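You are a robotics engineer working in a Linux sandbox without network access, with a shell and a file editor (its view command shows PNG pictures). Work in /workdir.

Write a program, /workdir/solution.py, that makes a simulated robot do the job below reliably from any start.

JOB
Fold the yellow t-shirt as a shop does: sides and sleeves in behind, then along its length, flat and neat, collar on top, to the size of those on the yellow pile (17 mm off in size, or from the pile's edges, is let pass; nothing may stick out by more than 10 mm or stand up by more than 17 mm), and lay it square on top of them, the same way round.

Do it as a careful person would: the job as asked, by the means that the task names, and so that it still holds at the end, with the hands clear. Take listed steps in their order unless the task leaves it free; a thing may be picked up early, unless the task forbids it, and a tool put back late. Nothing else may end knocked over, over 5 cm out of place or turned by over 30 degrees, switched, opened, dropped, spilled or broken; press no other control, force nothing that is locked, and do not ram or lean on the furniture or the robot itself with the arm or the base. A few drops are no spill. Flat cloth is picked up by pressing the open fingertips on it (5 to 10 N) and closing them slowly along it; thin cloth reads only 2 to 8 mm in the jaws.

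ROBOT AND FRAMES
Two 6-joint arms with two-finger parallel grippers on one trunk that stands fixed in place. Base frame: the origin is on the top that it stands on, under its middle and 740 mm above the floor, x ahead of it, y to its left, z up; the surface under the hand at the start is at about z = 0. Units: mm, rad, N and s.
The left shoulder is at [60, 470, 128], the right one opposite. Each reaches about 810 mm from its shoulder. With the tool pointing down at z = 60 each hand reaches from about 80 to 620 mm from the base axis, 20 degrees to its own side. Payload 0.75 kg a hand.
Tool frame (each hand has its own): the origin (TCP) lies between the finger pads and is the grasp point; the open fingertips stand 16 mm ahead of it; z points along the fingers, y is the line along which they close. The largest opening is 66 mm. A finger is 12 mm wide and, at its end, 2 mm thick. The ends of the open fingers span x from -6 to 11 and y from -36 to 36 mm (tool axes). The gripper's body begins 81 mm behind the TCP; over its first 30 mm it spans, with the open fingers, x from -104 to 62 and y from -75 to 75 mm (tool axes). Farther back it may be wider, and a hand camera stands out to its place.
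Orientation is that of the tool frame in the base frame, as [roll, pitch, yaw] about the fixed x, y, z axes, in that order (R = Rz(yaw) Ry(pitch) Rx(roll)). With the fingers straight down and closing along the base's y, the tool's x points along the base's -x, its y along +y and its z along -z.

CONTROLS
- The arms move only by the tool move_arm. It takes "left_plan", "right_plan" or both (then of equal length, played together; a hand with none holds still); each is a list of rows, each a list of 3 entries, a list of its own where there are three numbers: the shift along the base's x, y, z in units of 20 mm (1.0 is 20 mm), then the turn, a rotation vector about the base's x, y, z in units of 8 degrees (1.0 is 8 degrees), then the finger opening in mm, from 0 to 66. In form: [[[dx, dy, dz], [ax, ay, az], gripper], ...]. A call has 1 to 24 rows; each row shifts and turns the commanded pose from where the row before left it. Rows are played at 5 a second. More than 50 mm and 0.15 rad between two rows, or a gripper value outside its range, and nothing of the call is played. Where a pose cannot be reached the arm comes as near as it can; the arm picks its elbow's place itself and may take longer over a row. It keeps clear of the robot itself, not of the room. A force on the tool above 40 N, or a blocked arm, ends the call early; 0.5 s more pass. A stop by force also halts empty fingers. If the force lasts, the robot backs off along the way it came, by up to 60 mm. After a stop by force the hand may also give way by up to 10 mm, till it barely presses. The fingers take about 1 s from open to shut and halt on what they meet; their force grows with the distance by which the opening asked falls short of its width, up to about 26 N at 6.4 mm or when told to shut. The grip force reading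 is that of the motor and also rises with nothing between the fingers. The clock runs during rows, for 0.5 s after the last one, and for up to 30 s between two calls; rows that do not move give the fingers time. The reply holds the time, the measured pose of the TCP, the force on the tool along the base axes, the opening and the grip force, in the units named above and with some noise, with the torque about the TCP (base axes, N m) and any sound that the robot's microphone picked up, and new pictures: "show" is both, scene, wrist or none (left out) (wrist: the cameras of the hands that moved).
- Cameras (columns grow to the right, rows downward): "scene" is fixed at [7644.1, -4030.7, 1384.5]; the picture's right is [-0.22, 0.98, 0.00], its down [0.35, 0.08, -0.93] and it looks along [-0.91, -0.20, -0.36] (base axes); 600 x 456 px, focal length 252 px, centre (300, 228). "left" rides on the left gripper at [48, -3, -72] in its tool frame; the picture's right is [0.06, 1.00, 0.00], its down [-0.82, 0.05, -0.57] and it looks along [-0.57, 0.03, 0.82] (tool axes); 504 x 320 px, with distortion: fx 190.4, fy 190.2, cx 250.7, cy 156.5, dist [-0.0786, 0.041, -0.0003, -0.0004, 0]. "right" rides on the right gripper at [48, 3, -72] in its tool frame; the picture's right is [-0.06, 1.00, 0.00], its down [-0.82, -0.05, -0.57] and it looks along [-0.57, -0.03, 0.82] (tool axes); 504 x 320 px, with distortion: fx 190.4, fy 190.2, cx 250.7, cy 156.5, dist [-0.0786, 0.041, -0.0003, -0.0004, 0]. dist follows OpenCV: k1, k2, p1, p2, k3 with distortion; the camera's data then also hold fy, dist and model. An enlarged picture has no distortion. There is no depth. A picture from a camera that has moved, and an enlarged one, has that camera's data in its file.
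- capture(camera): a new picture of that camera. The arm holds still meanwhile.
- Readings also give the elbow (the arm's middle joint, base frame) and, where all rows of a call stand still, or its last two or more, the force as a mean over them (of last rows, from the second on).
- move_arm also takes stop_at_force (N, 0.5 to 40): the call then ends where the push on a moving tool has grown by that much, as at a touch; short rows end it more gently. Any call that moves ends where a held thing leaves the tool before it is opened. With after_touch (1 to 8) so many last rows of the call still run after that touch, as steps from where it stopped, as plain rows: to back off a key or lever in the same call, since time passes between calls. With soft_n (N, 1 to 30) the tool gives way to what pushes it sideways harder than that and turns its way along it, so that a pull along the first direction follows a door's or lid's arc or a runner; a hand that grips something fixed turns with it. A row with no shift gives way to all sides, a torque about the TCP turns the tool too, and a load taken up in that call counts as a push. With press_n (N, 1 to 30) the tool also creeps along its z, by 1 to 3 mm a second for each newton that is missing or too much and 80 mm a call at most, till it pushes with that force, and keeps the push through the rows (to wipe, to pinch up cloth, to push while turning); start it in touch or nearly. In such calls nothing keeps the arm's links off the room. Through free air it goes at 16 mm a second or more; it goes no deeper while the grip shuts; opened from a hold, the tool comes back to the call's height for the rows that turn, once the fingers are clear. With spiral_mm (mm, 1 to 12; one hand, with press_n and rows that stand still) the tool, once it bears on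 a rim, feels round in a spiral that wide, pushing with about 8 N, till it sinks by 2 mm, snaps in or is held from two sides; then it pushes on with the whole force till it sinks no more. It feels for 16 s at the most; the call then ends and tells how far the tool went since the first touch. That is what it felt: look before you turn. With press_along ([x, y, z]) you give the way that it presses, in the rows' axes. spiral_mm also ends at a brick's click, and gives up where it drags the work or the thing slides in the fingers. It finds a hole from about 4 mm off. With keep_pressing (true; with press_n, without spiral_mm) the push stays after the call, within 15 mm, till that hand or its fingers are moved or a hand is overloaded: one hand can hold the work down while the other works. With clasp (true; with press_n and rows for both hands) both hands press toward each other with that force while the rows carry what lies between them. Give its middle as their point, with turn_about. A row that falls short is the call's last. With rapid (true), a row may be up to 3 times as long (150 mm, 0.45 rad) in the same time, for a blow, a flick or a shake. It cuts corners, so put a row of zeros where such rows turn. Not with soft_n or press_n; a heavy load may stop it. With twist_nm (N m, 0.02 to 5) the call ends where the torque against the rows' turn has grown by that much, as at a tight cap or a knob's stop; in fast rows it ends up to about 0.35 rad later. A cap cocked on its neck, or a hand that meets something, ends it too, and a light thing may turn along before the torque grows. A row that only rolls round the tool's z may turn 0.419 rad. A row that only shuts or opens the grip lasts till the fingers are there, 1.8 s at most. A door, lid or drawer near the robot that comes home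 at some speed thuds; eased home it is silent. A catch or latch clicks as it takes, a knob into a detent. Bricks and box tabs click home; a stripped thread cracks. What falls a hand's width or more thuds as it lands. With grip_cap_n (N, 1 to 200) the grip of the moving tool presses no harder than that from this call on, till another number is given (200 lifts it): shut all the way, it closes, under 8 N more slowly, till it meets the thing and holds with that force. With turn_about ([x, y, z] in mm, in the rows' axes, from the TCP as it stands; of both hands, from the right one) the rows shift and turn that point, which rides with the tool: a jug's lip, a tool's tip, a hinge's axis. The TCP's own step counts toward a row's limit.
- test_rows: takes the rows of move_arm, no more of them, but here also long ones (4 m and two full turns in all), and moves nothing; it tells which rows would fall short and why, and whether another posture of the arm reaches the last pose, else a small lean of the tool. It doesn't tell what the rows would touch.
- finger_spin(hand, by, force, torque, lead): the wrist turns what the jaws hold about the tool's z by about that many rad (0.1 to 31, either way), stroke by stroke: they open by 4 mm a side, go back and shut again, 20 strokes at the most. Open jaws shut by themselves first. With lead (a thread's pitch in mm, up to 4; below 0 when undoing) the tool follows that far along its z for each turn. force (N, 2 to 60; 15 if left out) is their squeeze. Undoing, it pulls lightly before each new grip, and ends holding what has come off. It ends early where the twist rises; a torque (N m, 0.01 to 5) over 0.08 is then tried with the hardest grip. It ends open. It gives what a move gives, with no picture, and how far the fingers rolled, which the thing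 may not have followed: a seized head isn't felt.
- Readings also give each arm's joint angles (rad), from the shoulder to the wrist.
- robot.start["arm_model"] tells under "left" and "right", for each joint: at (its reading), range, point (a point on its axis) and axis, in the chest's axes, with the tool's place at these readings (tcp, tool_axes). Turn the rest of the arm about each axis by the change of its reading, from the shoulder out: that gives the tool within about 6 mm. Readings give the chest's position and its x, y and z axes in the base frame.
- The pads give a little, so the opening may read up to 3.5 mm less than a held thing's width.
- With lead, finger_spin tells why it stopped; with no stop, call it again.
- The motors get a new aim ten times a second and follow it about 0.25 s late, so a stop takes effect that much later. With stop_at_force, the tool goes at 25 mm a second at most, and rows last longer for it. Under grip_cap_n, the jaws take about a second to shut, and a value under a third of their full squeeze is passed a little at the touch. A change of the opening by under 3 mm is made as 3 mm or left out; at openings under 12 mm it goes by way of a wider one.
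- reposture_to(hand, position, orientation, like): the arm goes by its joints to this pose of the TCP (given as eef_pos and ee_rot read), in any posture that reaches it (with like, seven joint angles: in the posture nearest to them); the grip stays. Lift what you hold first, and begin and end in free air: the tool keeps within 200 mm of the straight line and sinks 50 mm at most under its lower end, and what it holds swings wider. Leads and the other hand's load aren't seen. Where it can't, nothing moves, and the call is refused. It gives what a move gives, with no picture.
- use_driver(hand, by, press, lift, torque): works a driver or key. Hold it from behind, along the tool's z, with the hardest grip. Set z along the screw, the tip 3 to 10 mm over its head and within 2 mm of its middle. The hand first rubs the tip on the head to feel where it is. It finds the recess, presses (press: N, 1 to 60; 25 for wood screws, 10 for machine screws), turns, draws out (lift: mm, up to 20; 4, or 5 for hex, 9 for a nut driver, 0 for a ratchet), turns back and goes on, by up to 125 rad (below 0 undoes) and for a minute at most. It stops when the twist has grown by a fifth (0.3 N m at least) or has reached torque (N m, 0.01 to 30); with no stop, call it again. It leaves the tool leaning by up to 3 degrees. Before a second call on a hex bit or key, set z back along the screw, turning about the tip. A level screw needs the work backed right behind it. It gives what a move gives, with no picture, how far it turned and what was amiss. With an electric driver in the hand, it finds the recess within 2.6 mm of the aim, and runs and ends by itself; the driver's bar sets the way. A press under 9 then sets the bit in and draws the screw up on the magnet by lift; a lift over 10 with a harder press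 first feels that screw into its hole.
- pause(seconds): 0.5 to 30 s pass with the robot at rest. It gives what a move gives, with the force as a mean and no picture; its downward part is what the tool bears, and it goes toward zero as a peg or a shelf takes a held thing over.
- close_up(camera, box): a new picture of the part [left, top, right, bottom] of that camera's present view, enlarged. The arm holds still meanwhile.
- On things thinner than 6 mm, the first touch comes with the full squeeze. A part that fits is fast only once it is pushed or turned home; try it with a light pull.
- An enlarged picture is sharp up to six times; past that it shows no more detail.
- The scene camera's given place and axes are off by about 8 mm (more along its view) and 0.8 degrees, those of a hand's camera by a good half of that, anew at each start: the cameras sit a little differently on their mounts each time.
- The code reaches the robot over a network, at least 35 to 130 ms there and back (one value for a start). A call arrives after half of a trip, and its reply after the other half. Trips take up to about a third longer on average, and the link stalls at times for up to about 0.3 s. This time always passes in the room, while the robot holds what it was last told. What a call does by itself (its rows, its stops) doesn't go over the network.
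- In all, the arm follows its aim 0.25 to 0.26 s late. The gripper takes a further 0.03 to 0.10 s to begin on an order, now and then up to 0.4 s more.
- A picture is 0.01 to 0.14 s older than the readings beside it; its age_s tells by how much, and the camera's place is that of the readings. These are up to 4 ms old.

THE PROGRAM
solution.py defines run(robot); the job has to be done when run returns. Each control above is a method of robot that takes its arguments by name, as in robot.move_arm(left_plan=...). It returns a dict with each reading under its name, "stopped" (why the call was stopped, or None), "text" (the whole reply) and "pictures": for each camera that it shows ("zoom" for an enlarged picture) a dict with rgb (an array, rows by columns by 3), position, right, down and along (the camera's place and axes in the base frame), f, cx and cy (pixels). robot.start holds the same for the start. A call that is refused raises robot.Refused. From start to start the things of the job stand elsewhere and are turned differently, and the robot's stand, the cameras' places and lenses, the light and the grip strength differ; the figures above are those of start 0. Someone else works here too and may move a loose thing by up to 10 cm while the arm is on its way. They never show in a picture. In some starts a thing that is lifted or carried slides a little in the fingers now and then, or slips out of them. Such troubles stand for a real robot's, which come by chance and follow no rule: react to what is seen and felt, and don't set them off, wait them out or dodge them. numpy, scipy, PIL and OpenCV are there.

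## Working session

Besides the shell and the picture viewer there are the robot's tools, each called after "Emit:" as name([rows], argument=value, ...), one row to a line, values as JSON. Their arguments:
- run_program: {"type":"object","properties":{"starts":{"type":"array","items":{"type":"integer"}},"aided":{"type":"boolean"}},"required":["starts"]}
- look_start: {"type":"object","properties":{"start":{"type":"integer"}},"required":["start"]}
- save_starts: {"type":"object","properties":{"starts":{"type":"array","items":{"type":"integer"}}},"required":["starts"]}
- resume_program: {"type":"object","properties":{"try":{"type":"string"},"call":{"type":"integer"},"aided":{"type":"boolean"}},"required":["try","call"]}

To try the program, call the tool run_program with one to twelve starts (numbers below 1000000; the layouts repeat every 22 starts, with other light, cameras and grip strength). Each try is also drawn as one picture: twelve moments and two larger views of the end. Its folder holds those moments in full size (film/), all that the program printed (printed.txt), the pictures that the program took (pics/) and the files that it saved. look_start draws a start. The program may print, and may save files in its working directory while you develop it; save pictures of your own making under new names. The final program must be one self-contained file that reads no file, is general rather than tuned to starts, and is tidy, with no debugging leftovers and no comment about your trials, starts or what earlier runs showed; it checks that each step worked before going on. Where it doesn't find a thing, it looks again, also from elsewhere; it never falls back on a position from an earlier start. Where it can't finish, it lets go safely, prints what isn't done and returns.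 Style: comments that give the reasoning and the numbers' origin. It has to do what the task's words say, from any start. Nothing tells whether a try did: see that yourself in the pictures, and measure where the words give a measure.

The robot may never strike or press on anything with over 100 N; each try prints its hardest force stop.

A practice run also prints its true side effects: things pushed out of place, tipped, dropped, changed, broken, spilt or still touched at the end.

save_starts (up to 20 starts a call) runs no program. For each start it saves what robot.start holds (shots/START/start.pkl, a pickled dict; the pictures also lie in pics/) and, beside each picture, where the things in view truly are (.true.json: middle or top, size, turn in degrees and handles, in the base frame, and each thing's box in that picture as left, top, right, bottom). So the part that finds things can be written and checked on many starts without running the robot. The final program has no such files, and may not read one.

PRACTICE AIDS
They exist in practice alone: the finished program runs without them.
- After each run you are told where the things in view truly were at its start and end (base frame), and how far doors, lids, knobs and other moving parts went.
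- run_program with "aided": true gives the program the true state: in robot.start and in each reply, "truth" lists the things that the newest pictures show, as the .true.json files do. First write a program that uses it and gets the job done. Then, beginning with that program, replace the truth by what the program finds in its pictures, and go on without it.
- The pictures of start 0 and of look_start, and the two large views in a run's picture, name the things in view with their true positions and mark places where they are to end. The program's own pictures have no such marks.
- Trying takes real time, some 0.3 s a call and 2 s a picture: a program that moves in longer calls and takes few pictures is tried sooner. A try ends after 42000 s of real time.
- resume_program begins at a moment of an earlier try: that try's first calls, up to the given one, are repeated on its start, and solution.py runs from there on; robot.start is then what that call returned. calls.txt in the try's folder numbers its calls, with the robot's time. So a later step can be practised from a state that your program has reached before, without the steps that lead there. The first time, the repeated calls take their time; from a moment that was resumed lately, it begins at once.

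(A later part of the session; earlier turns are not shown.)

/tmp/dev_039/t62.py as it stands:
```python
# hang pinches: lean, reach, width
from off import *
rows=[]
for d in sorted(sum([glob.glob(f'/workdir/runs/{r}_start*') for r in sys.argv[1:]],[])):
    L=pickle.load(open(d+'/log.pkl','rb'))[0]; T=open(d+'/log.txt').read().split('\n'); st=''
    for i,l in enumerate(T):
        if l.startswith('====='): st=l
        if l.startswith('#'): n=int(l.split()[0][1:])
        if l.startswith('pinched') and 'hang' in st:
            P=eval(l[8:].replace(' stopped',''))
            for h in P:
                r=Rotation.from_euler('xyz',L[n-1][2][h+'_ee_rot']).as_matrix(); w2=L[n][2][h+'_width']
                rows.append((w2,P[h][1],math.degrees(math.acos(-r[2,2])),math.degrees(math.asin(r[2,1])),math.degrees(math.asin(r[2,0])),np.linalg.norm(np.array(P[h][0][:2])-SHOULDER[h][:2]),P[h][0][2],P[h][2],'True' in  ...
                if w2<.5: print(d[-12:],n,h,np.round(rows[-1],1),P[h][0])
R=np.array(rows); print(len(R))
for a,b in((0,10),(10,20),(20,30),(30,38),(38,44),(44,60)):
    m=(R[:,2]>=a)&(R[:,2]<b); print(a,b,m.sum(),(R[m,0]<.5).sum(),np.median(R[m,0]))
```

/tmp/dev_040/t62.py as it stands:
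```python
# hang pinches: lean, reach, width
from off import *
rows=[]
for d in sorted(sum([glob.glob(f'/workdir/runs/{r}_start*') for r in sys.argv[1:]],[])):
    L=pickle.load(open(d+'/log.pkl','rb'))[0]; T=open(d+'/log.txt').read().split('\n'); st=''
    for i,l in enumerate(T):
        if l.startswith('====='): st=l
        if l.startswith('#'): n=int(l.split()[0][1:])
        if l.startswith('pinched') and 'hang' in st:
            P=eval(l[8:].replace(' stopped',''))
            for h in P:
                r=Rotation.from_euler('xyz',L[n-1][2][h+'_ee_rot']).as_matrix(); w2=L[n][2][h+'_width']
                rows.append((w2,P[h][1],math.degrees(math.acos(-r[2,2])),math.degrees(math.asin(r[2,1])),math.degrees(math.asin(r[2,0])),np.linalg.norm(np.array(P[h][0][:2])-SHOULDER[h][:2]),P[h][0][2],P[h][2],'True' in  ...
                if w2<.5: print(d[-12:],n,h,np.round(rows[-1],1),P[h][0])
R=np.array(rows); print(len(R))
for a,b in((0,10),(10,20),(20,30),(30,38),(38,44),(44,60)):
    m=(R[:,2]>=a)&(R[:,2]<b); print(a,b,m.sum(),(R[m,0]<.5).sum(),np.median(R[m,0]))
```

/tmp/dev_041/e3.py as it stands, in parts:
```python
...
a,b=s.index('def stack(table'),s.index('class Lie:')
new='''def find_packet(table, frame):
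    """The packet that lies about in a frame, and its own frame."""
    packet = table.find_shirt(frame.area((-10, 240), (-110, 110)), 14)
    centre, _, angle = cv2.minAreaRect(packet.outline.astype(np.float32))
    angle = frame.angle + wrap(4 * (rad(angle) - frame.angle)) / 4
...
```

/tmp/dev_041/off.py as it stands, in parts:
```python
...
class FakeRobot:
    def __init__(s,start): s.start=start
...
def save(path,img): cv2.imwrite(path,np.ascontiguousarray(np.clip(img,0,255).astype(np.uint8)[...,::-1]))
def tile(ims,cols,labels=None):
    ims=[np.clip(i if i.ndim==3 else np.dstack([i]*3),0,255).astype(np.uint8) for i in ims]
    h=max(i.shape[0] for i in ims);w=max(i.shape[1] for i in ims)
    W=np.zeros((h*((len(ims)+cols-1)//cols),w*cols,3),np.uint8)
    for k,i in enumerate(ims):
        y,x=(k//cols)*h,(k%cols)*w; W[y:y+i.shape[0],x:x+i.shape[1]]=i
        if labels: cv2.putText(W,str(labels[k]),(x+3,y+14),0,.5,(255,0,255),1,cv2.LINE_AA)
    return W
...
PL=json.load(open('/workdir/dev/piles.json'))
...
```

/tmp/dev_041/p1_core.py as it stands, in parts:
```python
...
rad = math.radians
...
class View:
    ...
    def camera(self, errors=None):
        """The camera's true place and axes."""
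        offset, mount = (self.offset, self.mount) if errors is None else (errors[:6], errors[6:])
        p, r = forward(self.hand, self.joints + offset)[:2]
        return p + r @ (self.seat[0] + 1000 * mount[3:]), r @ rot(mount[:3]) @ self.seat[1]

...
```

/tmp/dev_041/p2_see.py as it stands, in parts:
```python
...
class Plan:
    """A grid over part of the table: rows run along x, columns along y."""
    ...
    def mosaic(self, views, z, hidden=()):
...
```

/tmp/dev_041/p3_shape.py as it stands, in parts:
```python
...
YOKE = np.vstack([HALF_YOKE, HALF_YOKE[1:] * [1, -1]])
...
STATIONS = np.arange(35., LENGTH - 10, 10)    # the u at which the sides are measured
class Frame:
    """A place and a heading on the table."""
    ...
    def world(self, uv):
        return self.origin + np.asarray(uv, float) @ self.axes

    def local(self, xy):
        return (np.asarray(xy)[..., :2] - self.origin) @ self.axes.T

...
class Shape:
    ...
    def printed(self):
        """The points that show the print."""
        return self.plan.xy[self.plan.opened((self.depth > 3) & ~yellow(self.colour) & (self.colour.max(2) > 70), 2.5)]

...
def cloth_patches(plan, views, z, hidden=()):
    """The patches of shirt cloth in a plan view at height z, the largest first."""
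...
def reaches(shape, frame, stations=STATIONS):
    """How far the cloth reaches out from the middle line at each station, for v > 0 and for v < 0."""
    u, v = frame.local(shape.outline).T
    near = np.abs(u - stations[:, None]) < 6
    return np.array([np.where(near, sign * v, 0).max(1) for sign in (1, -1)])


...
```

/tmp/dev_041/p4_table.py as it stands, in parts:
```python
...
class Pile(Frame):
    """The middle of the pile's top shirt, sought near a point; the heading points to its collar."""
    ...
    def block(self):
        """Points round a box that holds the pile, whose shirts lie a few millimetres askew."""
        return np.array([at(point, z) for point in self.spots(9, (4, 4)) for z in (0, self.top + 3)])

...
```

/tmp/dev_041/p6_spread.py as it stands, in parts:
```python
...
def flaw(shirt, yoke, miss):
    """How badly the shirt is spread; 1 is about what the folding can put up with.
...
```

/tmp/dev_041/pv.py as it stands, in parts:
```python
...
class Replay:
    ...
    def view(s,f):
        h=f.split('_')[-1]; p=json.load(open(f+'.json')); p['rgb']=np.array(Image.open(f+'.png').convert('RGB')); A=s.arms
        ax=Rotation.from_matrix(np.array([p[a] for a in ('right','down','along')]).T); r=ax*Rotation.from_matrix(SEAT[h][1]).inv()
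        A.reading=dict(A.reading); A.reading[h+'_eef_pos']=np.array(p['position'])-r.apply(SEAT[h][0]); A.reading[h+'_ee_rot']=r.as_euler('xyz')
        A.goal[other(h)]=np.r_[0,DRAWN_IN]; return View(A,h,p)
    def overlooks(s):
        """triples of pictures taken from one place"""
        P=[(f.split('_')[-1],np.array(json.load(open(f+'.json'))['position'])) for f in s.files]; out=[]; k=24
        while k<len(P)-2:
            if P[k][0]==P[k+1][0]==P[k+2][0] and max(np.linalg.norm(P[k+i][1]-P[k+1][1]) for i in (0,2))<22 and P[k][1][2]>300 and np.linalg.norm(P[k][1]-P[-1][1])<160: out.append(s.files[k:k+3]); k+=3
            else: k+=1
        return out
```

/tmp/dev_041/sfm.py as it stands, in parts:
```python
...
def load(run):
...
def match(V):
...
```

Emit:
run_program(starts=[518,519,520,521,522,523,524,525,526,527,528,545])

```text
start 518: the program ran to its end; ended at 401 s after 425 calls; force stops 0; side effects: none; picture: runs/042_start518/film.png
truly, at the start (base frame, mm): yellow t-shirt middle [128.0, 125.0, 24.0], its own corners (two of the hem, then the upper outer ends) [[139.0, 154.0, 1.0], [117.0, 143.0, 1.0], [119.0, 72.0, 1.0], [71.0, 185.0, 7.0]], the middle of its top edge [178.0, 91.0, 10.0], 23% lying open; tape roll middle [355.0, -552.0, 24.0], turned -101.0 degrees; card box middle [584.0, -576.0, 18.0], turned 87.0 degrees; forme leaflet middle [319.0, -842.0, 133.0], turned -11.0 degrees
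truly, at the end (base frame, mm): yellow t-shirt middle [72.0, -216.0, 74.0], its own corners (two of the hem, then the upper outer ends) [[143.0, -171.0, 75.0], [171.0, -236.0, 68.0], [115.0, -170.0, 77.0], [78.0, -202.0, 67.0]], the middle of its top edge [187.0, -195.0, 65.0], 29% lying open; folded yellow t-shirt middle [84.0, -222.0, 52.0], turned -82.0 degrees; folded yellow t-shirt middle [83.0, -224.0, 31.0], turned -81.0 degrees; folded yellow t-shirt middle [90.0, -227.0, 10.0], turned -83.0 degrees
The shirt is folded to 235 by 191 mm and lies on the pile.

start 519: the program ran to its end; ended at 421 s after 421 calls; force stops 0; side effects: none; picture: runs/042_start519/film.png
truly, at the start (base frame, mm): yellow t-shirt middle [195.0, 89.0, 24.0], its own corners (two of the hem, then the upper outer ends) [[177.0, 113.0, 1.0], [174.0, 88.0, 1.0], [235.0, 52.0, 1.0], [114.0, 73.0, 7.0]], the middle of its top edge [251.0, 112.0, 10.0], 24% lying open; tape roll middle [531.0, -497.0, 24.0], turned -90.0 degrees; folded yellow t-shirt middle [229.0, -265.0, 52.0], turned -118.0 degrees; folded yellow t-shirt middle [225.0, -260.0, 31.0], turned -117.0 degrees; folded yellow t-shirt middle [228.0, -268.0, 10.0], turned -120.0 degrees; forme leaflet middle [552.0, -788.0, 133.0], turned 0.0 degrees; card box middle [761.0, -476.0, 18.0], turned 98.0 degrees
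truly, at the end (base frame, mm): yellow t-shirt middle [231.0, -260.0, 75.0], its own corners (two of the hem, then the upper outer ends) [[259.0, -285.0, 74.0], [285.0, -338.0, 69.0], [259.0, -278.0, 85.0], [265.0, -296.0, 67.0]], the middle of its top edge [342.0, -320.0, 49.0], 31% lying open; folded yellow t-shirt middle [229.0, -265.0, 52.0], turned -118.0 degrees; folded yellow t-shirt middle [225.0, -260.0, 31.0], turned -117.0 degrees; folded yellow t-shirt middle [228.0, -268.0, 10.0], turned -120.0 degrees
The shirt is folded to 240 by 198 mm and lies on the pile.

start 520: the program ran to its end; ended at 1500 s after 1443 calls; force stops 0; side effects: none; picture: runs/042_start520/film.png
truly, at the start (base frame, mm): yellow t-shirt middle [168.0, 168.0, 24.0], its own corners (two of the hem, then the upper outer ends) [[147.0, 191.0, 1.0], [147.0, 166.0, 1.0], [211.0, 136.0, 1.0], [89.0, 144.0, 7.0]], the middle of its top edge [221.0, 197.0, 10.0], 23% lying open; tape roll middle [580.0, -421.0, 24.0], turned -84.0 degrees; forme leaflet middle [633.0, -708.0, 133.0], turned 6.0 degrees; card box middle [695.0, 609.0, 18.0], turned 91.0 degrees; folded yellow t-shirt middle [127.0, -186.0, 52.0], turned -72.0 degrees
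truly, at the end (base frame, mm): yellow t-shirt middle [125.0, -191.0, 75.0], its own corners (two of the hem, then the upper outer ends) [[193.0, -162.0, 68.0], [210.0, -229.0, 74.0], [173.0, -176.0, 75.0], [180.0, -142.0, 85.0]], the middle of its top edge [237.0, -156.0, 68.0], 29% lying open; folded yellow t-shirt middle [127.0, -186.0, 52.0], turned -72.0 degrees; folded yellow t-shirt middle [127.0, -182.0, 31.0], turned -71.0 degrees; folded yellow t-shirt middle [135.0, -185.0, 10.0], turned -73.0 degrees
Beginning again: the folded shirt is 15 mm off in size.
The shirt is folded to 232 by 191 mm and lies on the pile.

start 521: the program ran to its end; ended at 886 s after 885 calls; force stops 0; side effects: none; picture: runs/042_start521/film.png
truly, at the start (base frame, mm): yellow t-shirt middle [9.0, 161.0, 24.0], its own corners (two of the hem, then the upper outer ends) [[8.0, 192.0, 1.0], [-8.0, 172.0, 1.0], [22.0, 108.0, 1.0], [-66.0, 193.0, 7.0]], the middle of its top edge [69.0, 149.0, 10.0], 24% lying open; tape roll middle [381.0, -480.0, 24.0], turned -94.0 degrees; card box middle [611.0, -476.0, 18.0], turned 94.0 degrees; forme leaflet middle [380.0, -772.0, 133.0], turned -4.0 degrees
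truly, at the end (base frame, mm): yellow t-shirt middle [35.0, -215.0, 74.0], its own corners (two of the hem, then the upper outer ends) [[105.0, -169.0, 79.0], [140.0, -199.0, 70.0], [53.0, -148.0, 80.0], [80.0, -243.0, 71.0]], the middle of its top edge [135.0, -172.0, 64.0], 27% lying open; folded yellow t-shirt middle [40.0, -208.0, 52.0], turned -66.0 degrees; folded yellow t-shirt middle [38.0, -213.0, 31.0], turned -65.0 degrees; folded yellow t-shirt middle [46.0, -216.0, 10.0], turned -68.0 degrees
Beginning again: the shirt has folded up untidily or to the wrong size, 380 by 163 mm.
The shirt is folded to 223 by 193 mm and lies on the pile.

start 522: the program ran to its end; ended at 336 s after 335 calls; force stops 0; side effects: none; picture: runs/042_start522/film.png
truly, at the start (base frame, mm): yellow t-shirt middle [72.0, 226.0, 24.0], its own corners (two of the hem, then the upper outer ends) [[67.0, 257.0, 1.0], [53.0, 235.0, 1.0], [92.0, 176.0, 1.0], [-7.0, 248.0, 7.0]], the middle of its top edge [132.0, 222.0, 10.0], 23% lying open; tape roll middle [495.0, -413.0, 24.0], turned -87.0 degrees; forme leaflet middle [528.0, -703.0, 133.0], turned 3.0 degrees; card box middle [724.0, -383.0, 18.0], turned 101.0 degrees; folded yellow t-shirt middle [253.0, -103.0, 52.0], turned -103.0 degrees; folded yellow t-shirt middle [250.0, -107.0, 31.0], turned -102.0 degrees; folded yellow t-shirt middle [255.0, -112.0, 10.0], turned -104.0 degrees
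truly, at the end (base frame, mm): yellow t-shirt middle [245.0, -101.0, 74.0], its own corners (two of the hem, then the upper outer ends) [[335.0, -92.0, 71.0], [321.0, -190.0, 76.0], [310.0, -86.0, 80.0], [310.0, -102.0, 74.0]], the middle of its top edge [357.0, -116.0, 65.0], 28% lying open; folded yellow t-shirt middle [253.0, -103.0, 52.0], turned -103.0 degrees
The shirt is folded to 230 by 198 mm and lies on the pile.

start 523: the program ran to its end; ended at 3730 s after 3816 calls; force stops 0; side effects: none; picture: runs/042_start523/film.png
truly, at the start (base frame, mm): 
truly, at the end (base frame, mm): yellow t-shirt middle [42.0, 229.0, 74.0], its own corners (two of the hem, then the upper outer ends) [[-31.0, 187.0, 77.0], [-54.0, 248.0, 67.0], [-35.0, 238.0, 76.0], [17.0, 188.0, 72.0]], the middle of its top edge [-72.0, 200.0, 65.0], 29% lying open; folded yellow t-shirt middle [38.0, 229.0, 52.0], turned 100.0 degrees; folded yellow t-shirt middle [37.0, 228.0, 31.0], turned 101.0 degrees; folded yellow t-shirt middle [32.0, 235.0, 10.0], turned 99.0 degrees
Beginning again: the shirt would not spread out flat.
Beginning again: the shirt would not spread out flat.
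Beginning again: the shirt has folded up untidily or to the wrong size, 223 by 190 mm.
The shirt is folded to 232 by 200 mm and lies on the pile.

start 524: the program ran to its end; ended at 434 s after 378 calls; force stops 0; side effects: none; picture: runs/042_start524/film.png
truly, at the start (base frame, mm): yellow t-shirt middle [174.0, 44.0, 24.0], its own corners (two of the hem, then the upper outer ends) [[161.0, 72.0, 1.0], [154.0, 48.0, 1.0], [207.0, 1.0, 1.0], [92.0, 43.0, 7.0]], the middle of its top edge [234.0, 57.0, 10.0], 23% lying open; tape roll middle [502.0, -528.0, 24.0], turned -90.0 degrees; folded yellow t-shirt middle [251.0, -228.0, 52.0], turned -61.0 degrees; folded yellow t-shirt middle [249.0, -233.0, 31.0], turned -60.0 degrees; folded yellow t-shirt middle [257.0, -235.0, 10.0], turned -63.0 degrees; card box middle [732.0, -507.0, 18.0], turned 98.0 degrees; forme leaflet middle [523.0, -819.0, 133.0], turned 0.0 degrees
truly, at the end (base frame, mm): yellow t-shirt middle [246.0, -229.0, 75.0], its own corners (two of the hem, then the upper outer ends) [[311.0, -183.0, 77.0], [336.0, -202.0, 72.0], [256.0, -183.0, 81.0], [275.0, -220.0, 74.0]], the middle of its top edge [350.0, -171.0, 63.0], 29% lying open; folded yellow t-shirt middle [251.0, -228.0, 52.0], turned -61.0 degrees; folded yellow t-shirt middle [249.0, -233.0, 31.0], turned -60.0 degrees; folded yellow t-shirt middle [257.0, -235.0, 10.0], turned -63.0 degrees
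The shirt is folded to 235 by 193 mm and lies on the pile.

start 525: the program ran to its end; ended at 374 s after 371 calls; force stops 0; side effects: none; picture: runs/042_start525/film.png
truly, at the start (base frame, mm): yellow t-shirt middle [195.0, 70.0, 24.0], its own corners (two of the hem, then the upper outer ends) [[201.0, 100.0, 1.0], [181.0, 84.0, 1.0], [196.0, 15.0, 1.0], [128.0, 117.0, 7.0]], the middle of its top edge [251.0, 45.0, 10.0], 23% lying open; tape roll middle [452.0, -570.0, 24.0], turned -98.0 degrees; card box middle [682.0, -581.0, 18.0], turned 90.0 degrees; folded yellow t-shirt middle [123.0, -232.0, 52.0], turned -87.0 degrees; forme leaflet middle [433.0, -862.0, 133.0], turned -8.0 degrees
truly, at the end (base frame, mm): yellow t-shirt middle [110.0, -233.0, 75.0], its own corners (two of the hem, then the upper outer ends) [[185.0, -206.0, 71.0], [207.0, -248.0, 69.0], [118.0, -193.0, 83.0], [123.0, -240.0, 71.0]], the middle of its top edge [224.0, -224.0, 64.0], 27% lying open; folded yellow t-shirt middle [123.0, -232.0, 52.0], turned -87.0 degrees; folded yellow t-shirt middle [123.0, -227.0, 31.0], turned -86.0 degrees; folded yellow t-shirt middle [130.0, -233.0, 10.0], turned -88.0 degrees
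The shirt is folded to 228 by 185 mm and lies on the pile.

start 526: the program ran to its end; ended at 422 s after 379 calls; force stops 0; side effects: none; picture: runs/042_start526/film.png
truly, at the start (base frame, mm): tape roll middle [445.0, -468.0, 24.0], turned -96.0 degrees; forme leaflet middle [433.0, -760.0, 133.0], turned -6.0 degrees; card box middle [676.0, -473.0, 18.0], turned 92.0 degrees; folded yellow t-shirt middle [251.0, -118.0, 10.0], turned -125.0 degrees
truly, at the end (base frame, mm): yellow t-shirt middle [244.0, -106.0, 75.0], its own corners (two of the hem, then the upper outer ends) [[354.0, -110.0, 71.0], [307.0, -197.0, 72.0], [255.0, -148.0, 68.0], [241.0, -115.0, 76.0]], the middle of its top edge [340.0, -161.0, 64.0], 28% lying open; folded yellow t-shirt middle [252.0, -115.0, 52.0], turned -123.0 degrees; folded yellow t-shirt middle [249.0, -110.0, 31.0], turned -122.0 degrees
The shirt is folded to 227 by 191 mm and lies on the pile.

start 527: the program ran to its end; ended at 1600 s after 1662 calls; force stops 0; side effects: none; picture: runs/042_start527/film.png
truly, at the start (base frame, mm): yellow t-shirt middle [90.0, 178.0, 24.0], its own corners (two of the hem, then the upper outer ends) [[98.0, 207.0, 1.0], [77.0, 194.0, 1.0], [86.0, 124.0, 1.0], [28.0, 232.0, 7.0]], the middle of its top edge [143.0, 148.0, 10.0], 23% lying open; tape roll middle [323.0, -461.0, 24.0], turned -98.0 degrees; card box middle [554.0, -473.0, 18.0], turned 90.0 degrees; forme leaflet middle [302.0, -752.0, 133.0], turned -8.0 degrees
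truly, at the end (base frame, mm): yellow t-shirt middle [-15.0, -251.0, 75.0], its own corners (two of the hem, then the upper outer ends) [[68.0, -207.0, 66.0], [76.0, -249.0, 70.0], [30.0, -264.0, 74.0], [-12.0, -278.0, 79.0]], the middle of its top edge [97.0, -222.0, 63.0], 28% lying open; folded yellow t-shirt middle [-15.0, -245.0, 52.0], turned -76.0 degrees; folded yellow t-shirt middle [-17.0, -249.0, 31.0], turned -75.0 degrees; folded yellow t-shirt middle [-9.0, -251.0, 10.0], turned -77.0 degrees
Beginning again: the folded shirt is 21 mm off in size.
Beginning again: the folded shirt is 26 mm off in size.
The shirt is folded to 224 by 186 mm and lies on the pile.

start 528: the program ran to its end; ended at 696 s after 659 calls; force stops 0; side effects: none; picture: runs/042_start528/film.png
truly, at the start (base frame, mm): yellow t-shirt middle [137.0, 153.0, 24.0], its own corners (two of the hem, then the upper outer ends) [[125.0, 181.0, 1.0], [117.0, 157.0, 1.0], [169.0, 108.0, 1.0], [55.0, 154.0, 7.0]], the middle of its top edge [197.0, 163.0, 10.0], 23% lying open; tape roll middle [491.0, -406.0, 24.0], turned -88.0 degrees; forme leaflet middle [521.0, -697.0, 133.0], turned 2.0 degrees; folded yellow t-shirt middle [167.0, -211.0, 52.0], turned -59.0 degrees; card box middle [720.0, -378.0, 18.0], turned 100.0 degrees
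truly, at the end (base frame, mm): yellow t-shirt middle [158.0, -217.0, 74.0], its own corners (two of the hem, then the upper outer ends) [[202.0, -146.0, 80.0], [239.0, -183.0, 73.0], [208.0, -205.0, 82.0], [166.0, -173.0, 74.0]], the middle of its top edge [256.0, -156.0, 65.0], 29% lying open; folded yellow t-shirt middle [167.0, -211.0, 52.0], turned -59.0 degrees; folded yellow t-shirt middle [166.0, -216.0, 31.0], turned -58.0 degrees; folded yellow t-shirt middle [174.0, -218.0, 10.0], turned -60.0 degrees
The shirt is folded to 229 by 193 mm and lies on the pile.

start 545: the program ran to its end; ended at 978 s after 957 calls; force stops 0; side effects: none; picture: runs/042_start545/film.png
truly, at the start (base frame, mm): 
truly, at the end (base frame, mm): yellow t-shirt middle [41.0, 230.0, 74.0], its own corners (two of the hem, then the upper outer ends) [[-37.0, 191.0, 67.0], [-46.0, 260.0, 69.0], [-12.0, 242.0, 67.0], [13.0, 222.0, 67.0]], the middle of its top edge [-77.0, 204.0, 60.0], 29% lying open; folded yellow t-shirt middle [38.0, 229.0, 52.0], turned 100.0 degrees; folded yellow t-shirt middle [37.0, 228.0, 31.0], turned 101.0 degrees; folded yellow t-shirt middle [32.0, 235.0, 10.0], turned 99.0 degrees
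Beginning again: the shirt has folded up untidily or to the wrong size, 266 by 208 mm.
The shirt is folded to 235 by 198 mm and lies on the pile.
```

```bash
cd /workdir/dev; python3 t62.py 042
```

```text
518 12 u -116.0 123.0 v -91.0 103.0 size [239. 194.] step 4.0 ink [-9.  5.] cam [1. 9.] t 401.0
519 13 u -114.0 125.0 v -96.0 102.0 size [239. 197.] step 4.0 ink [ 3. -3.] cam [0. 5.] t 420.5
520 14 u -116.0 117.0 v -101.0 90.0 size [233. 192.] step 3.0 ink [-4.  0.] cam [1. 4.] t 1499.9
521 15 u -120.0 104.0 v -97.0 98.0 size [224. 195.] step 4.0 ink [-29.  -8.] cam [-2.  2.] t 885.8
522 16 u -114.0 118.0 v -98.0 101.0 size [233. 200.] step 4.0 ink [-14.   7.] cam [11.  4.] t 336.3
523 17 u -112.0 120.0 v -102.0 98.0 size [232. 200.] step 3.0 ink [-16.   1.] cam [-7. -6.] t 3729.9
524 18 u -111.0 125.0 v -96.0 98.0 size [236. 194.] step 2.0 ink [-13.  -1.] cam [ 8. -0.] t 433.6
525 19 u -115.0 114.0 v -93.0 94.0 size [228. 187.] step 2.0 ink [-21.  -1.] cam [10.  6.] t 373.8
526 20 u -117.0 110.0 v -94.0 99.0 size [227. 193.] step 2.0 ink [-30.   4.] cam [-6. -7.] t 421.9
527 21 u -104.0 119.0 v -100.0 92.0 size [223. 192.] step 4.0 ink [-10.  -3.] cam [1. 2.] t 1599.8
528 0 u -110.0 117.0 v -97.0 97.0 size [228. 193.] step 2.0 ink [-18.   4.] cam [ 2. -1.] t 695.6
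545 17 u -114.0 120.0 v -102.0 97.0 size [234. 199.] step 8.0 ink [-10.   0.] cam [ 6. -3.] t 977.9
```

View /tmp/a.png

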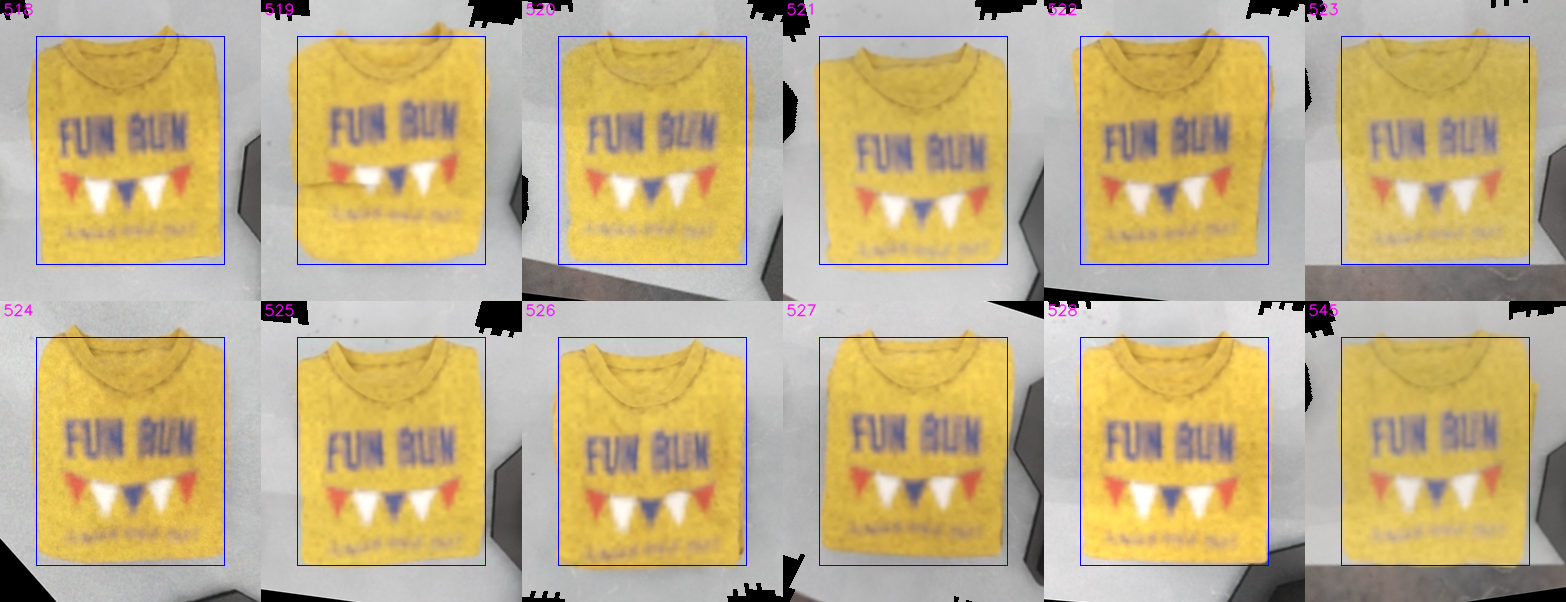

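```bash
cd /workdir; for d in runs/042_start* runs/041_start50[67]; do echo "$d $(stat -c %y $d/pics/002_left.png | cut -c12-16) $(ls -t $d/pics/*.png | head -1 | xargs stat -c %y | cut -c12-16) $(stat -c %y $d/film.png | cut -c12-16) $(ls $d/pics/*.png | wc -l)"; done; uptime; nproc; cd dev; cat > t64.py <<'E'
# t64.py RUN starts: all overlooks of the pile
from pv import *
ims=[];lab=[]
for s in sys.argv[2].split(','):
    R=Replay(f'/workdir/runs/{sys.argv[1]}_start{s}'); q=PL[str(int(s)%22)][:3]; F=Frame(q[:2],rad(q[2]))
    for fs in R.overlooks():
        vs=[R.view(f) for f in fs]
        if not all(v.dist.any() for v in vs): continue
        n=fs[0].split('/')[-1].split('_')[0]
        try:
            sh=cloth_patches(Plan(F.origin,190,1.5),vs,72)[0]; l=F.local(sh.outline); lo,hi=l.min(0),l.max(0)
        except Exception as e: print(s,n,'??'); continue
        if hi[1]-lo[1]<178 and hi[0]-lo[0]<222 and len(sys.argv)<5: continue
        print(s,n,'u',lo[0].round(),hi[0].round(),'v',lo[1].round(),hi[1].round(),'size',(hi-lo).round())
        Q=Plan((0,0),(150,130),1.25); Q.xy=F.world(Q.xy); im=np.ascontiguousarray(np.clip(Q.mosaic(vs,72)[0],0,255).astype(np.uint8)[::-1,::-1])
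        cv2.rectangle(im,(104-75,120-91),(104+75,120+91),(0,0,255),1); ims.append(im); lab.append(s+':'+n)
save('/tmp/a.png',tile(ims,int(sys.argv[3]),lab))
E
python3 t64.py 042 519,520,527 7
```

```text
runs/042_start518 00:00 00:00 00:00 271
runs/042_start519 00:00 00:00 00:00 256
runs/042_start520 00:00 00:00 00:00 851
runs/042_start521 00:00 00:00 00:00 495
runs/042_start522 00:00 00:00 00:00 198
runs/042_start523 00:00 00:00 00:00 2395
runs/042_start524 00:00 00:00 00:00 214
runs/042_start525 00:00 00:00 00:00 220
runs/042_start526 00:00 00:00 00:00 220
runs/042_start527 00:00 00:00 00:00 988
runs/042_start528 00:00 00:00 00:00 417
runs/042_start545 00:00 00:00 00:00 540
runs/041_start506 00:00 00:00 00:00 274
runs/041_start507 00:00 00:00 00:00 253
 04:07:14 up 1 day,  7:21,  0 users,  load average: 0.59, 0.63, 0.27
2
519 443 u -115.0 126.0 v -92.0 106.0 size [241. 198.]
519 455 u -114.0 125.0 v -96.0 102.0 size [239. 197.]
520 514 u -120.0 124.0 v -99.0 99.0 size [244. 198.]
520 526 u -121.0 124.0 v -103.0 97.0 size [244. 200.]
520 1488 u -112.0 116.0 v -97.0 91.0 size [228. 188.]
520 1500 u -116.0 117.0 v -101.0 90.0 size [233. 192.]
527 418 u -107.0 119.0 v -102.0 107.0 size [226. 209.]
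527 430 u -107.0 122.0 v -105.0 106.0 size [229. 210.]
527 1026 u -112.0 126.0 v -113.0 97.0 size [238. 211.]
527 1043 u -114.0 128.0 v -109.0 107.0 size [242. 216.]
527 1055 u -115.0 130.0 v -112.0 103.0 size [245. 215.]
527 1710 u -104.0 117.0 v -97.0 92.0 size [221. 189.]
527 1721 u -104.0 119.0 v -100.0 92.0 size [223. 192.]
```

View /tmp/a.png

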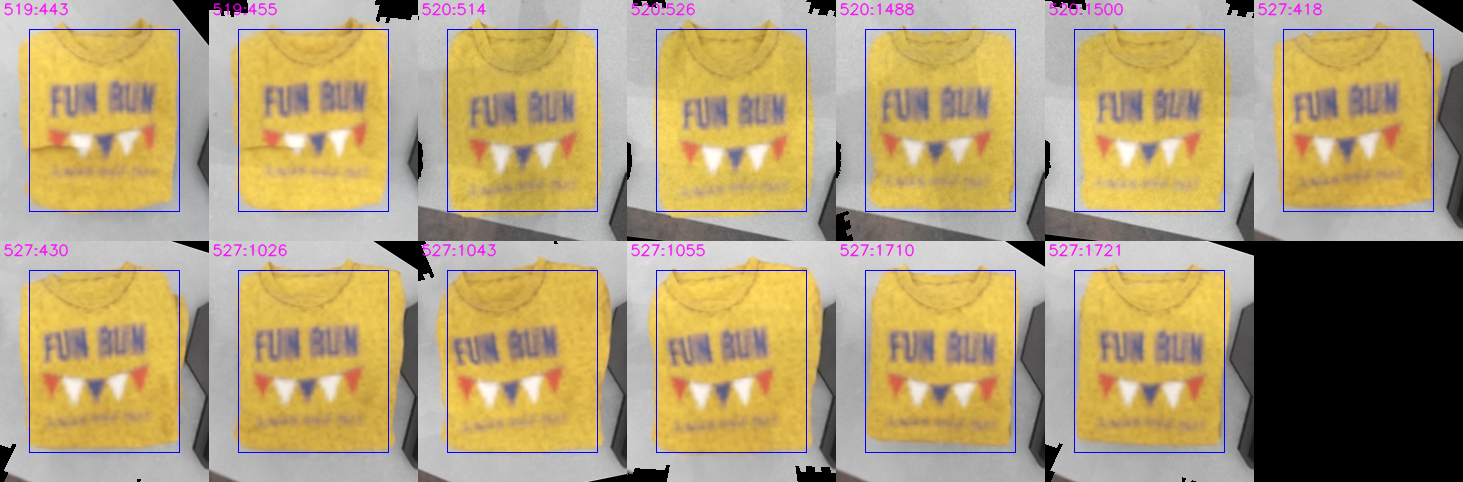

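View /workdir/runs/042_start519/film.png

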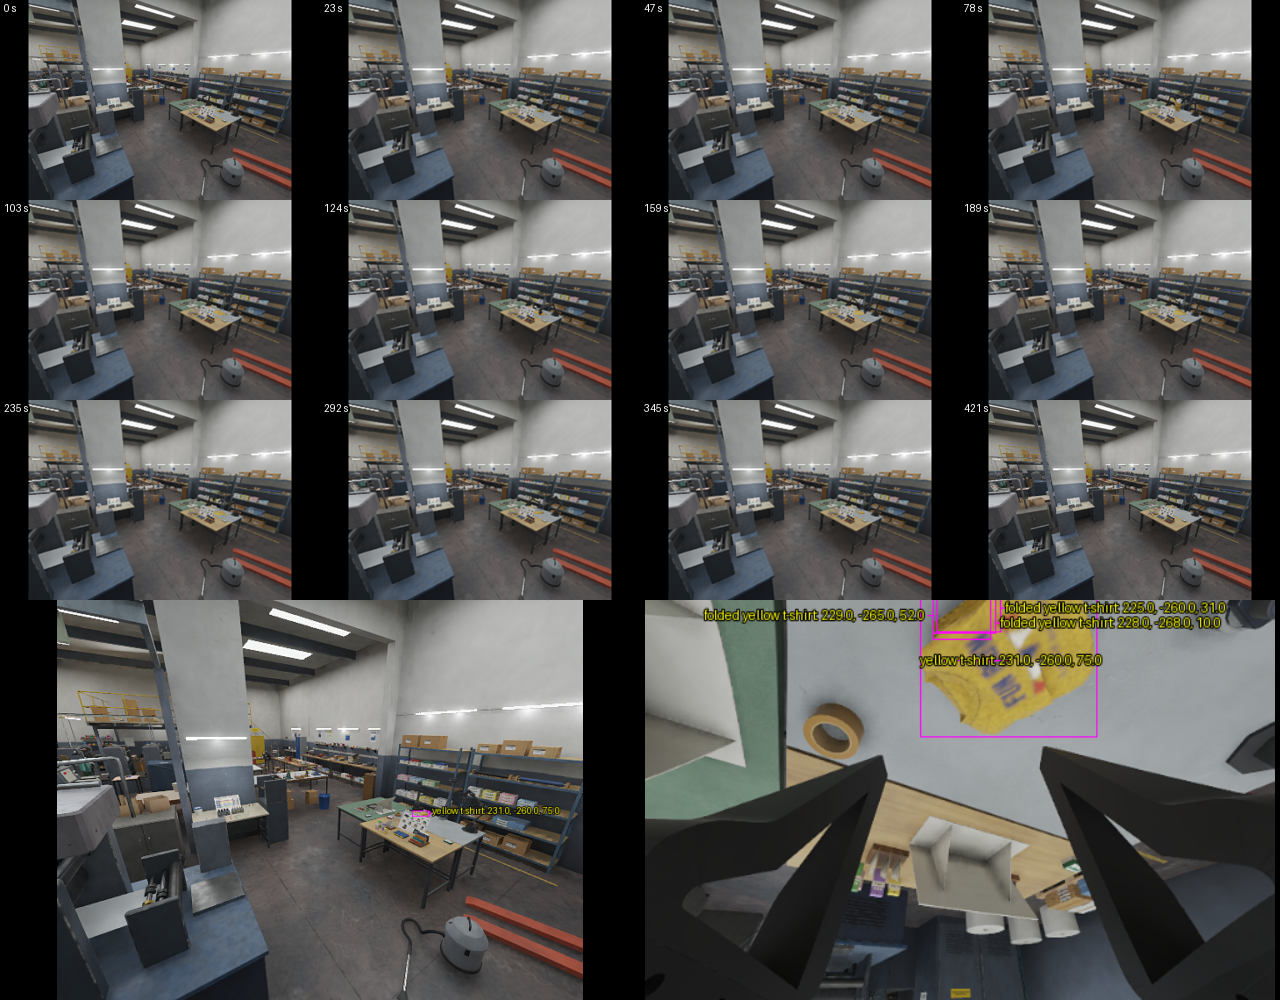

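```bash
cd /workdir/dev; cat > t65.py <<'E'
# t65.py RUN start:first:last,... cols cell: the looks of a try, from its saved pictures
from pv import *
ims=[];lab=[]; cell=float(sys.argv[4])
for a in sys.argv[2].split(','):
    s,lo,hi=a.split(':'); R=Replay(f'/workdir/runs/{sys.argv[1]}_start{s}'); groups=[]; last=-9
    for f in R.files[24:]:
        n=int(f.split('/')[-1].split('_')[0]); p=json.load(open(f+'.json'))
        if p['position'][2]<235 or not int(lo)<=n<=int(hi): continue
        if n-last>4: groups.append([])
        last=n
        if 'dist' in p: groups[-1].append(f)
    for g in groups:
        if not g: continue
        vs=[R.view(f) for f in g]; P=Plan((-230,0) if int(s)%22==17 else (230,70),(300,340),cell)
        ims.append(np.clip(P.mosaic(vs,6)[0],0,255)[::-1,::-1]); lab.append(s+':'+g[0].split('/')[-1].split('_')[0])
save('/tmp/a.png',tile(ims,int(sys.argv[3]),lab)); print(len(ims))
E
ls ../runs/042_start519/pics | sed -n 200,216p | tr '\n' ' '; python3 t65.py 042 519:190:440,521:150:480 7 3
```

```text
188_zoom.png 190_left.json 190_left.png 191_zoom.json 191_zoom.png 192_zoom.json 192_zoom.png 193_right.json 193_right.png 194_zoom.json 194_zoom.png 195_zoom.json 195_zoom.png 197_left.json 197_left.png 198_zoom.json 198_zoom.png 32
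```

View /tmp/a.png

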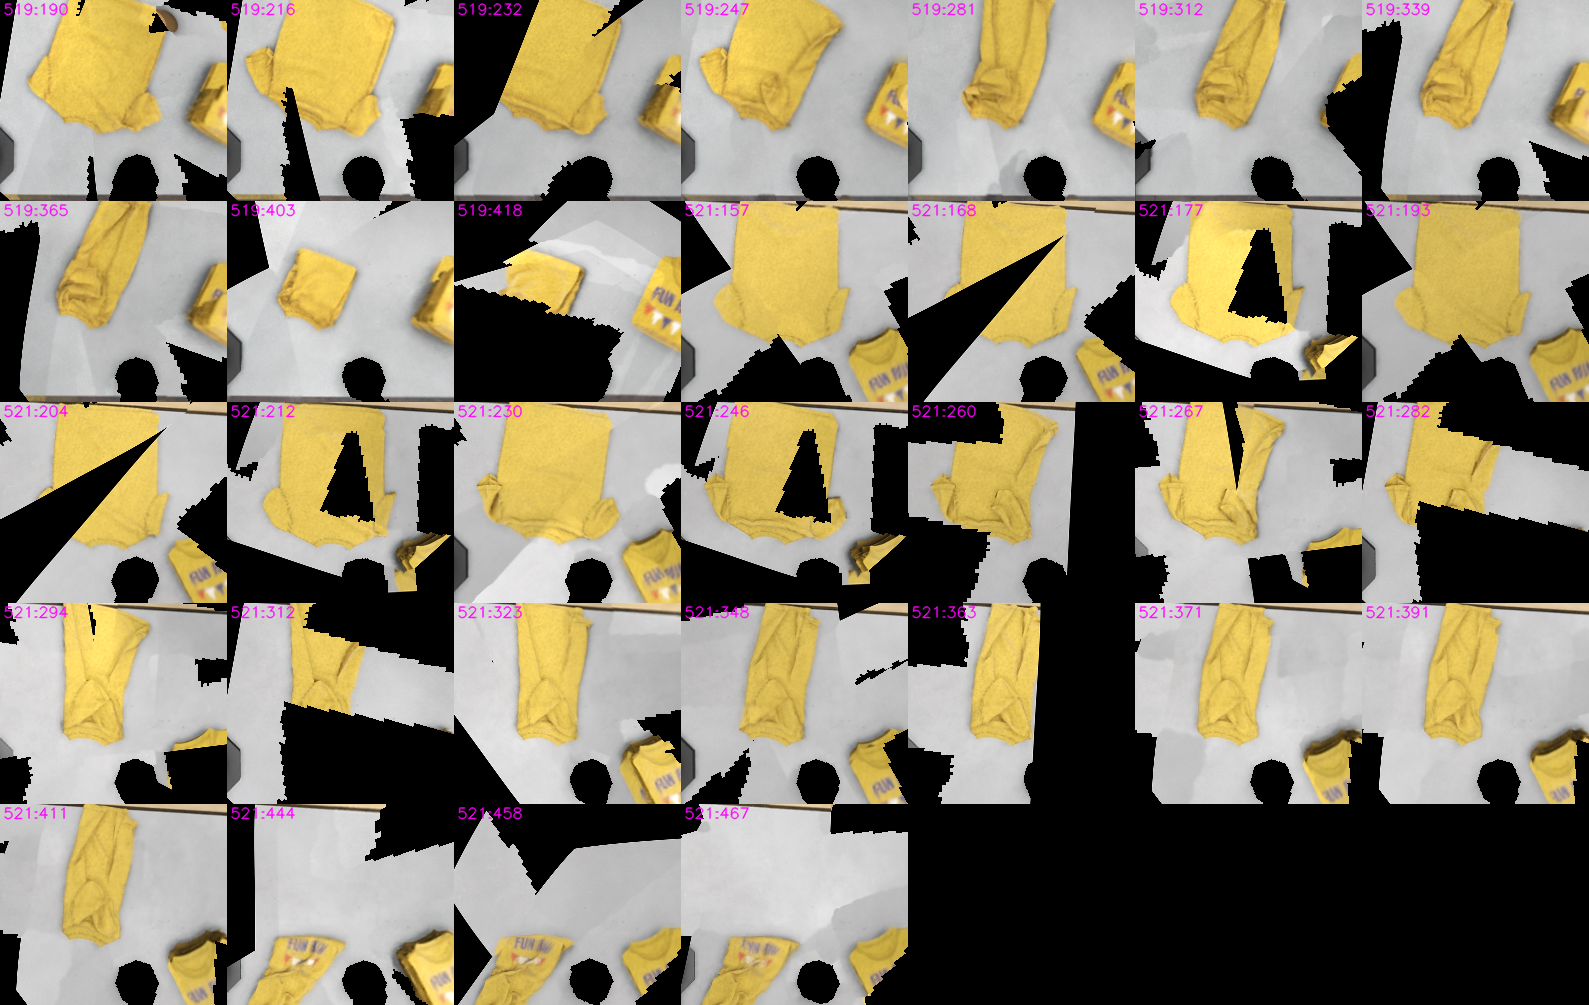

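```bash
cd /workdir/dev; ls ../runs/042_start521/pics/*.png | xargs -n1 basename | sort -n | awk -F_ '$1>=409 && $1<=460' | tr '\n' ' '; echo; python3 - <<'E'
import glob,os
d='/workdir/runs/042_start521'
P=sorted([os.path.basename(f)[:-4] for f in glob.glob(d+'/pics/*.png') if '/000_' not in f],key=lambda f:int(f.split('_')[0])); k=0; out=[]
for l in open(d+'/calls.txt'):
    w=l.split(); tag=''
    if w[3] in('capture','close_up'): tag=P[k]; k+=1
    n=int(P[min(k,len(P)-1)].split('_')[0])
    if 415<=n<=452: out.append(f'{w[0]}:{w[1]} {tag or w[3][:4]}')
print('; '.join(out))
E
cat > /tmp/q.py <<'E'
import sys; sys.path.insert(0,'/workdir/dev')
from pv import *
R=Replay('/workdir/runs/042_start521'); ims=[];lab=[]
for f in R.files:
    n=int(f.split('/')[-1].split('_')[0])
    if 411<=n<=456:
        v=R.view(f); ims.append(cv2.resize(v.rgb,None,fx=.75,fy=.75)); lab.append(f.split('/')[-1]+str(v.camera()[0].round()))
save('/tmp/a.png',tile(ims,4,lab))
E
python3 /tmp/q.py
```

```text
411_left.png 412_zoom.png 413_zoom.png 414_right.png 415_zoom.png 418_left.png 419_zoom.png 420_right.png 421_zoom.png 422_zoom.png 424_left.png 425_zoom.png 428_left.png 433_right.png 444_left.png 445_zoom.png 446_zoom.png 447_right.png 448_zoom.png 450_left.png 451_zoom.png 453_left.png 454_zoom.png 455_zoom.png 458_left.png 459_zoom.png 460_zoom.png 
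380:331.9 414_right; 381:332.0 415_zoom; 382:335.7 move; 383:335.8 418_left; 384:335.8 419_zoom; 385:335.9 420_right; 386:335.9 421_zoom; 387:336.0 422_zoom; 388:337.8 move; 389:337.8 424_left; 390:337.9 425_zoom; 391:340.6 move; 392:342.6 move; 393:342.6 428_left; 394:344.3 move; 395:347.4 move; 396:349.1 move; 397:351.4 move; 398:351.4 433_right; 399:353.0 move; 400:356.5 move; 401:357.6 move; 402:360.6 move; 403:361.3 move; 404:363.3 move; 405:366.8 move; 406:368.3 move; 407:371.0 move; 408:371.1 444_left; 409:371.1 445_zoom; 410:371.2 446_zoom; 411:371.3 447_right; 412:371.3 448_zoom; 413:372.5 move; 414:372.6 450_left
```

View /tmp/a.png

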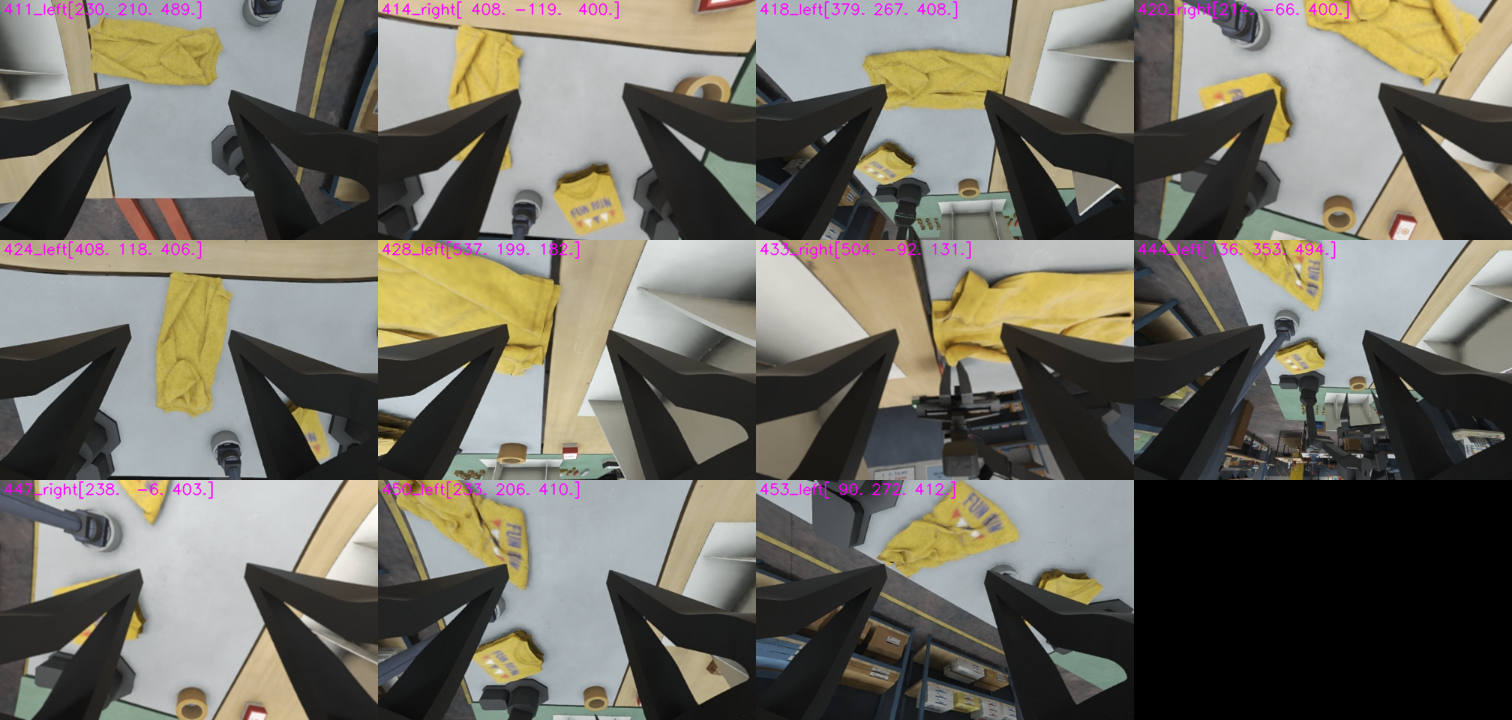

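```bash
cd /workdir/dev; cat > t66.py <<'E'
# t66.py RUN start first last cols cell: the looks of a try with the measures of the spread
from pv import *
import off
s=sys.argv[2]; lo,hi=int(sys.argv[3]),int(sys.argv[4]); cell=float(sys.argv[6]); d=f'/workdir/runs/{sys.argv[1]}_start{s}'
R=Replay(d); allp=sorted([os.path.basename(f)[:-4] for f in glob.glob(d+'/pics/*.png') if '/000_' not in f],key=lambda f:int(f.split('_')[0]))
T=dict(zip(allp,[float(l.split()[1]) for l in open(d+'/calls.txt') if l.split()[3] in('capture','close_up')]))
q=PL[str(int(s)%22)][:3]; pile=Pile.__new__(Pile); Frame.__init__(pile,q[:2],rad(q[2])); pile.top=62
groups=[]; last=-99; ims=[]; lab=[]
for f in R.files[24:]:
    b=os.path.basename(f); n=int(b.split('_')[0]); p=json.load(open(f+'.json'))
    if p['position'][2]<235 or not lo<=n<=hi: continue
    if T[b]-last>13: groups.append([])
    last=T[b]; groups[-1].append(f)
for g in groups:
    vs=[R.view(f) for f in g]; c=(-300,0) if int(s)%22==17 else (290,90); P=Plan(c,(310,320),cell); n=g[0].split('/')[-1].split('_')[0]
    ims.append(np.clip(P.mosaic(vs,6,[pile.block()])[0],0,255)[::-1,::-1]); lab.append(n)
    if len(sys.argv)>7:
        try:
            sh=cloth_patches(Plan(c,380,1.5),vs,5,[pile.block()])[0]; y,m=sh.match(YOKE); r=reaches(sh,y)
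            print(n,round(sh.area/1000),'miss',round(m,1),'sl',*r[:,STATIONS<170].max(1).round().astype(int),'hem',*r[:,-5:-2].mean(1).round().astype(int),'ink',len(sh.printed()),'at',*y.origin.round().astype(int),round(math.degrees(y.angle))%360,'flaw',round(flaw(sh,y,m),1))
        except Exception as e: print(n,e)
save('/tmp/a.png',tile(ims,int(sys.argv[5]),lab)); print(len(ims))
E
python3 t66.py 042 523 50 2900 12 5
```

```text
68
```

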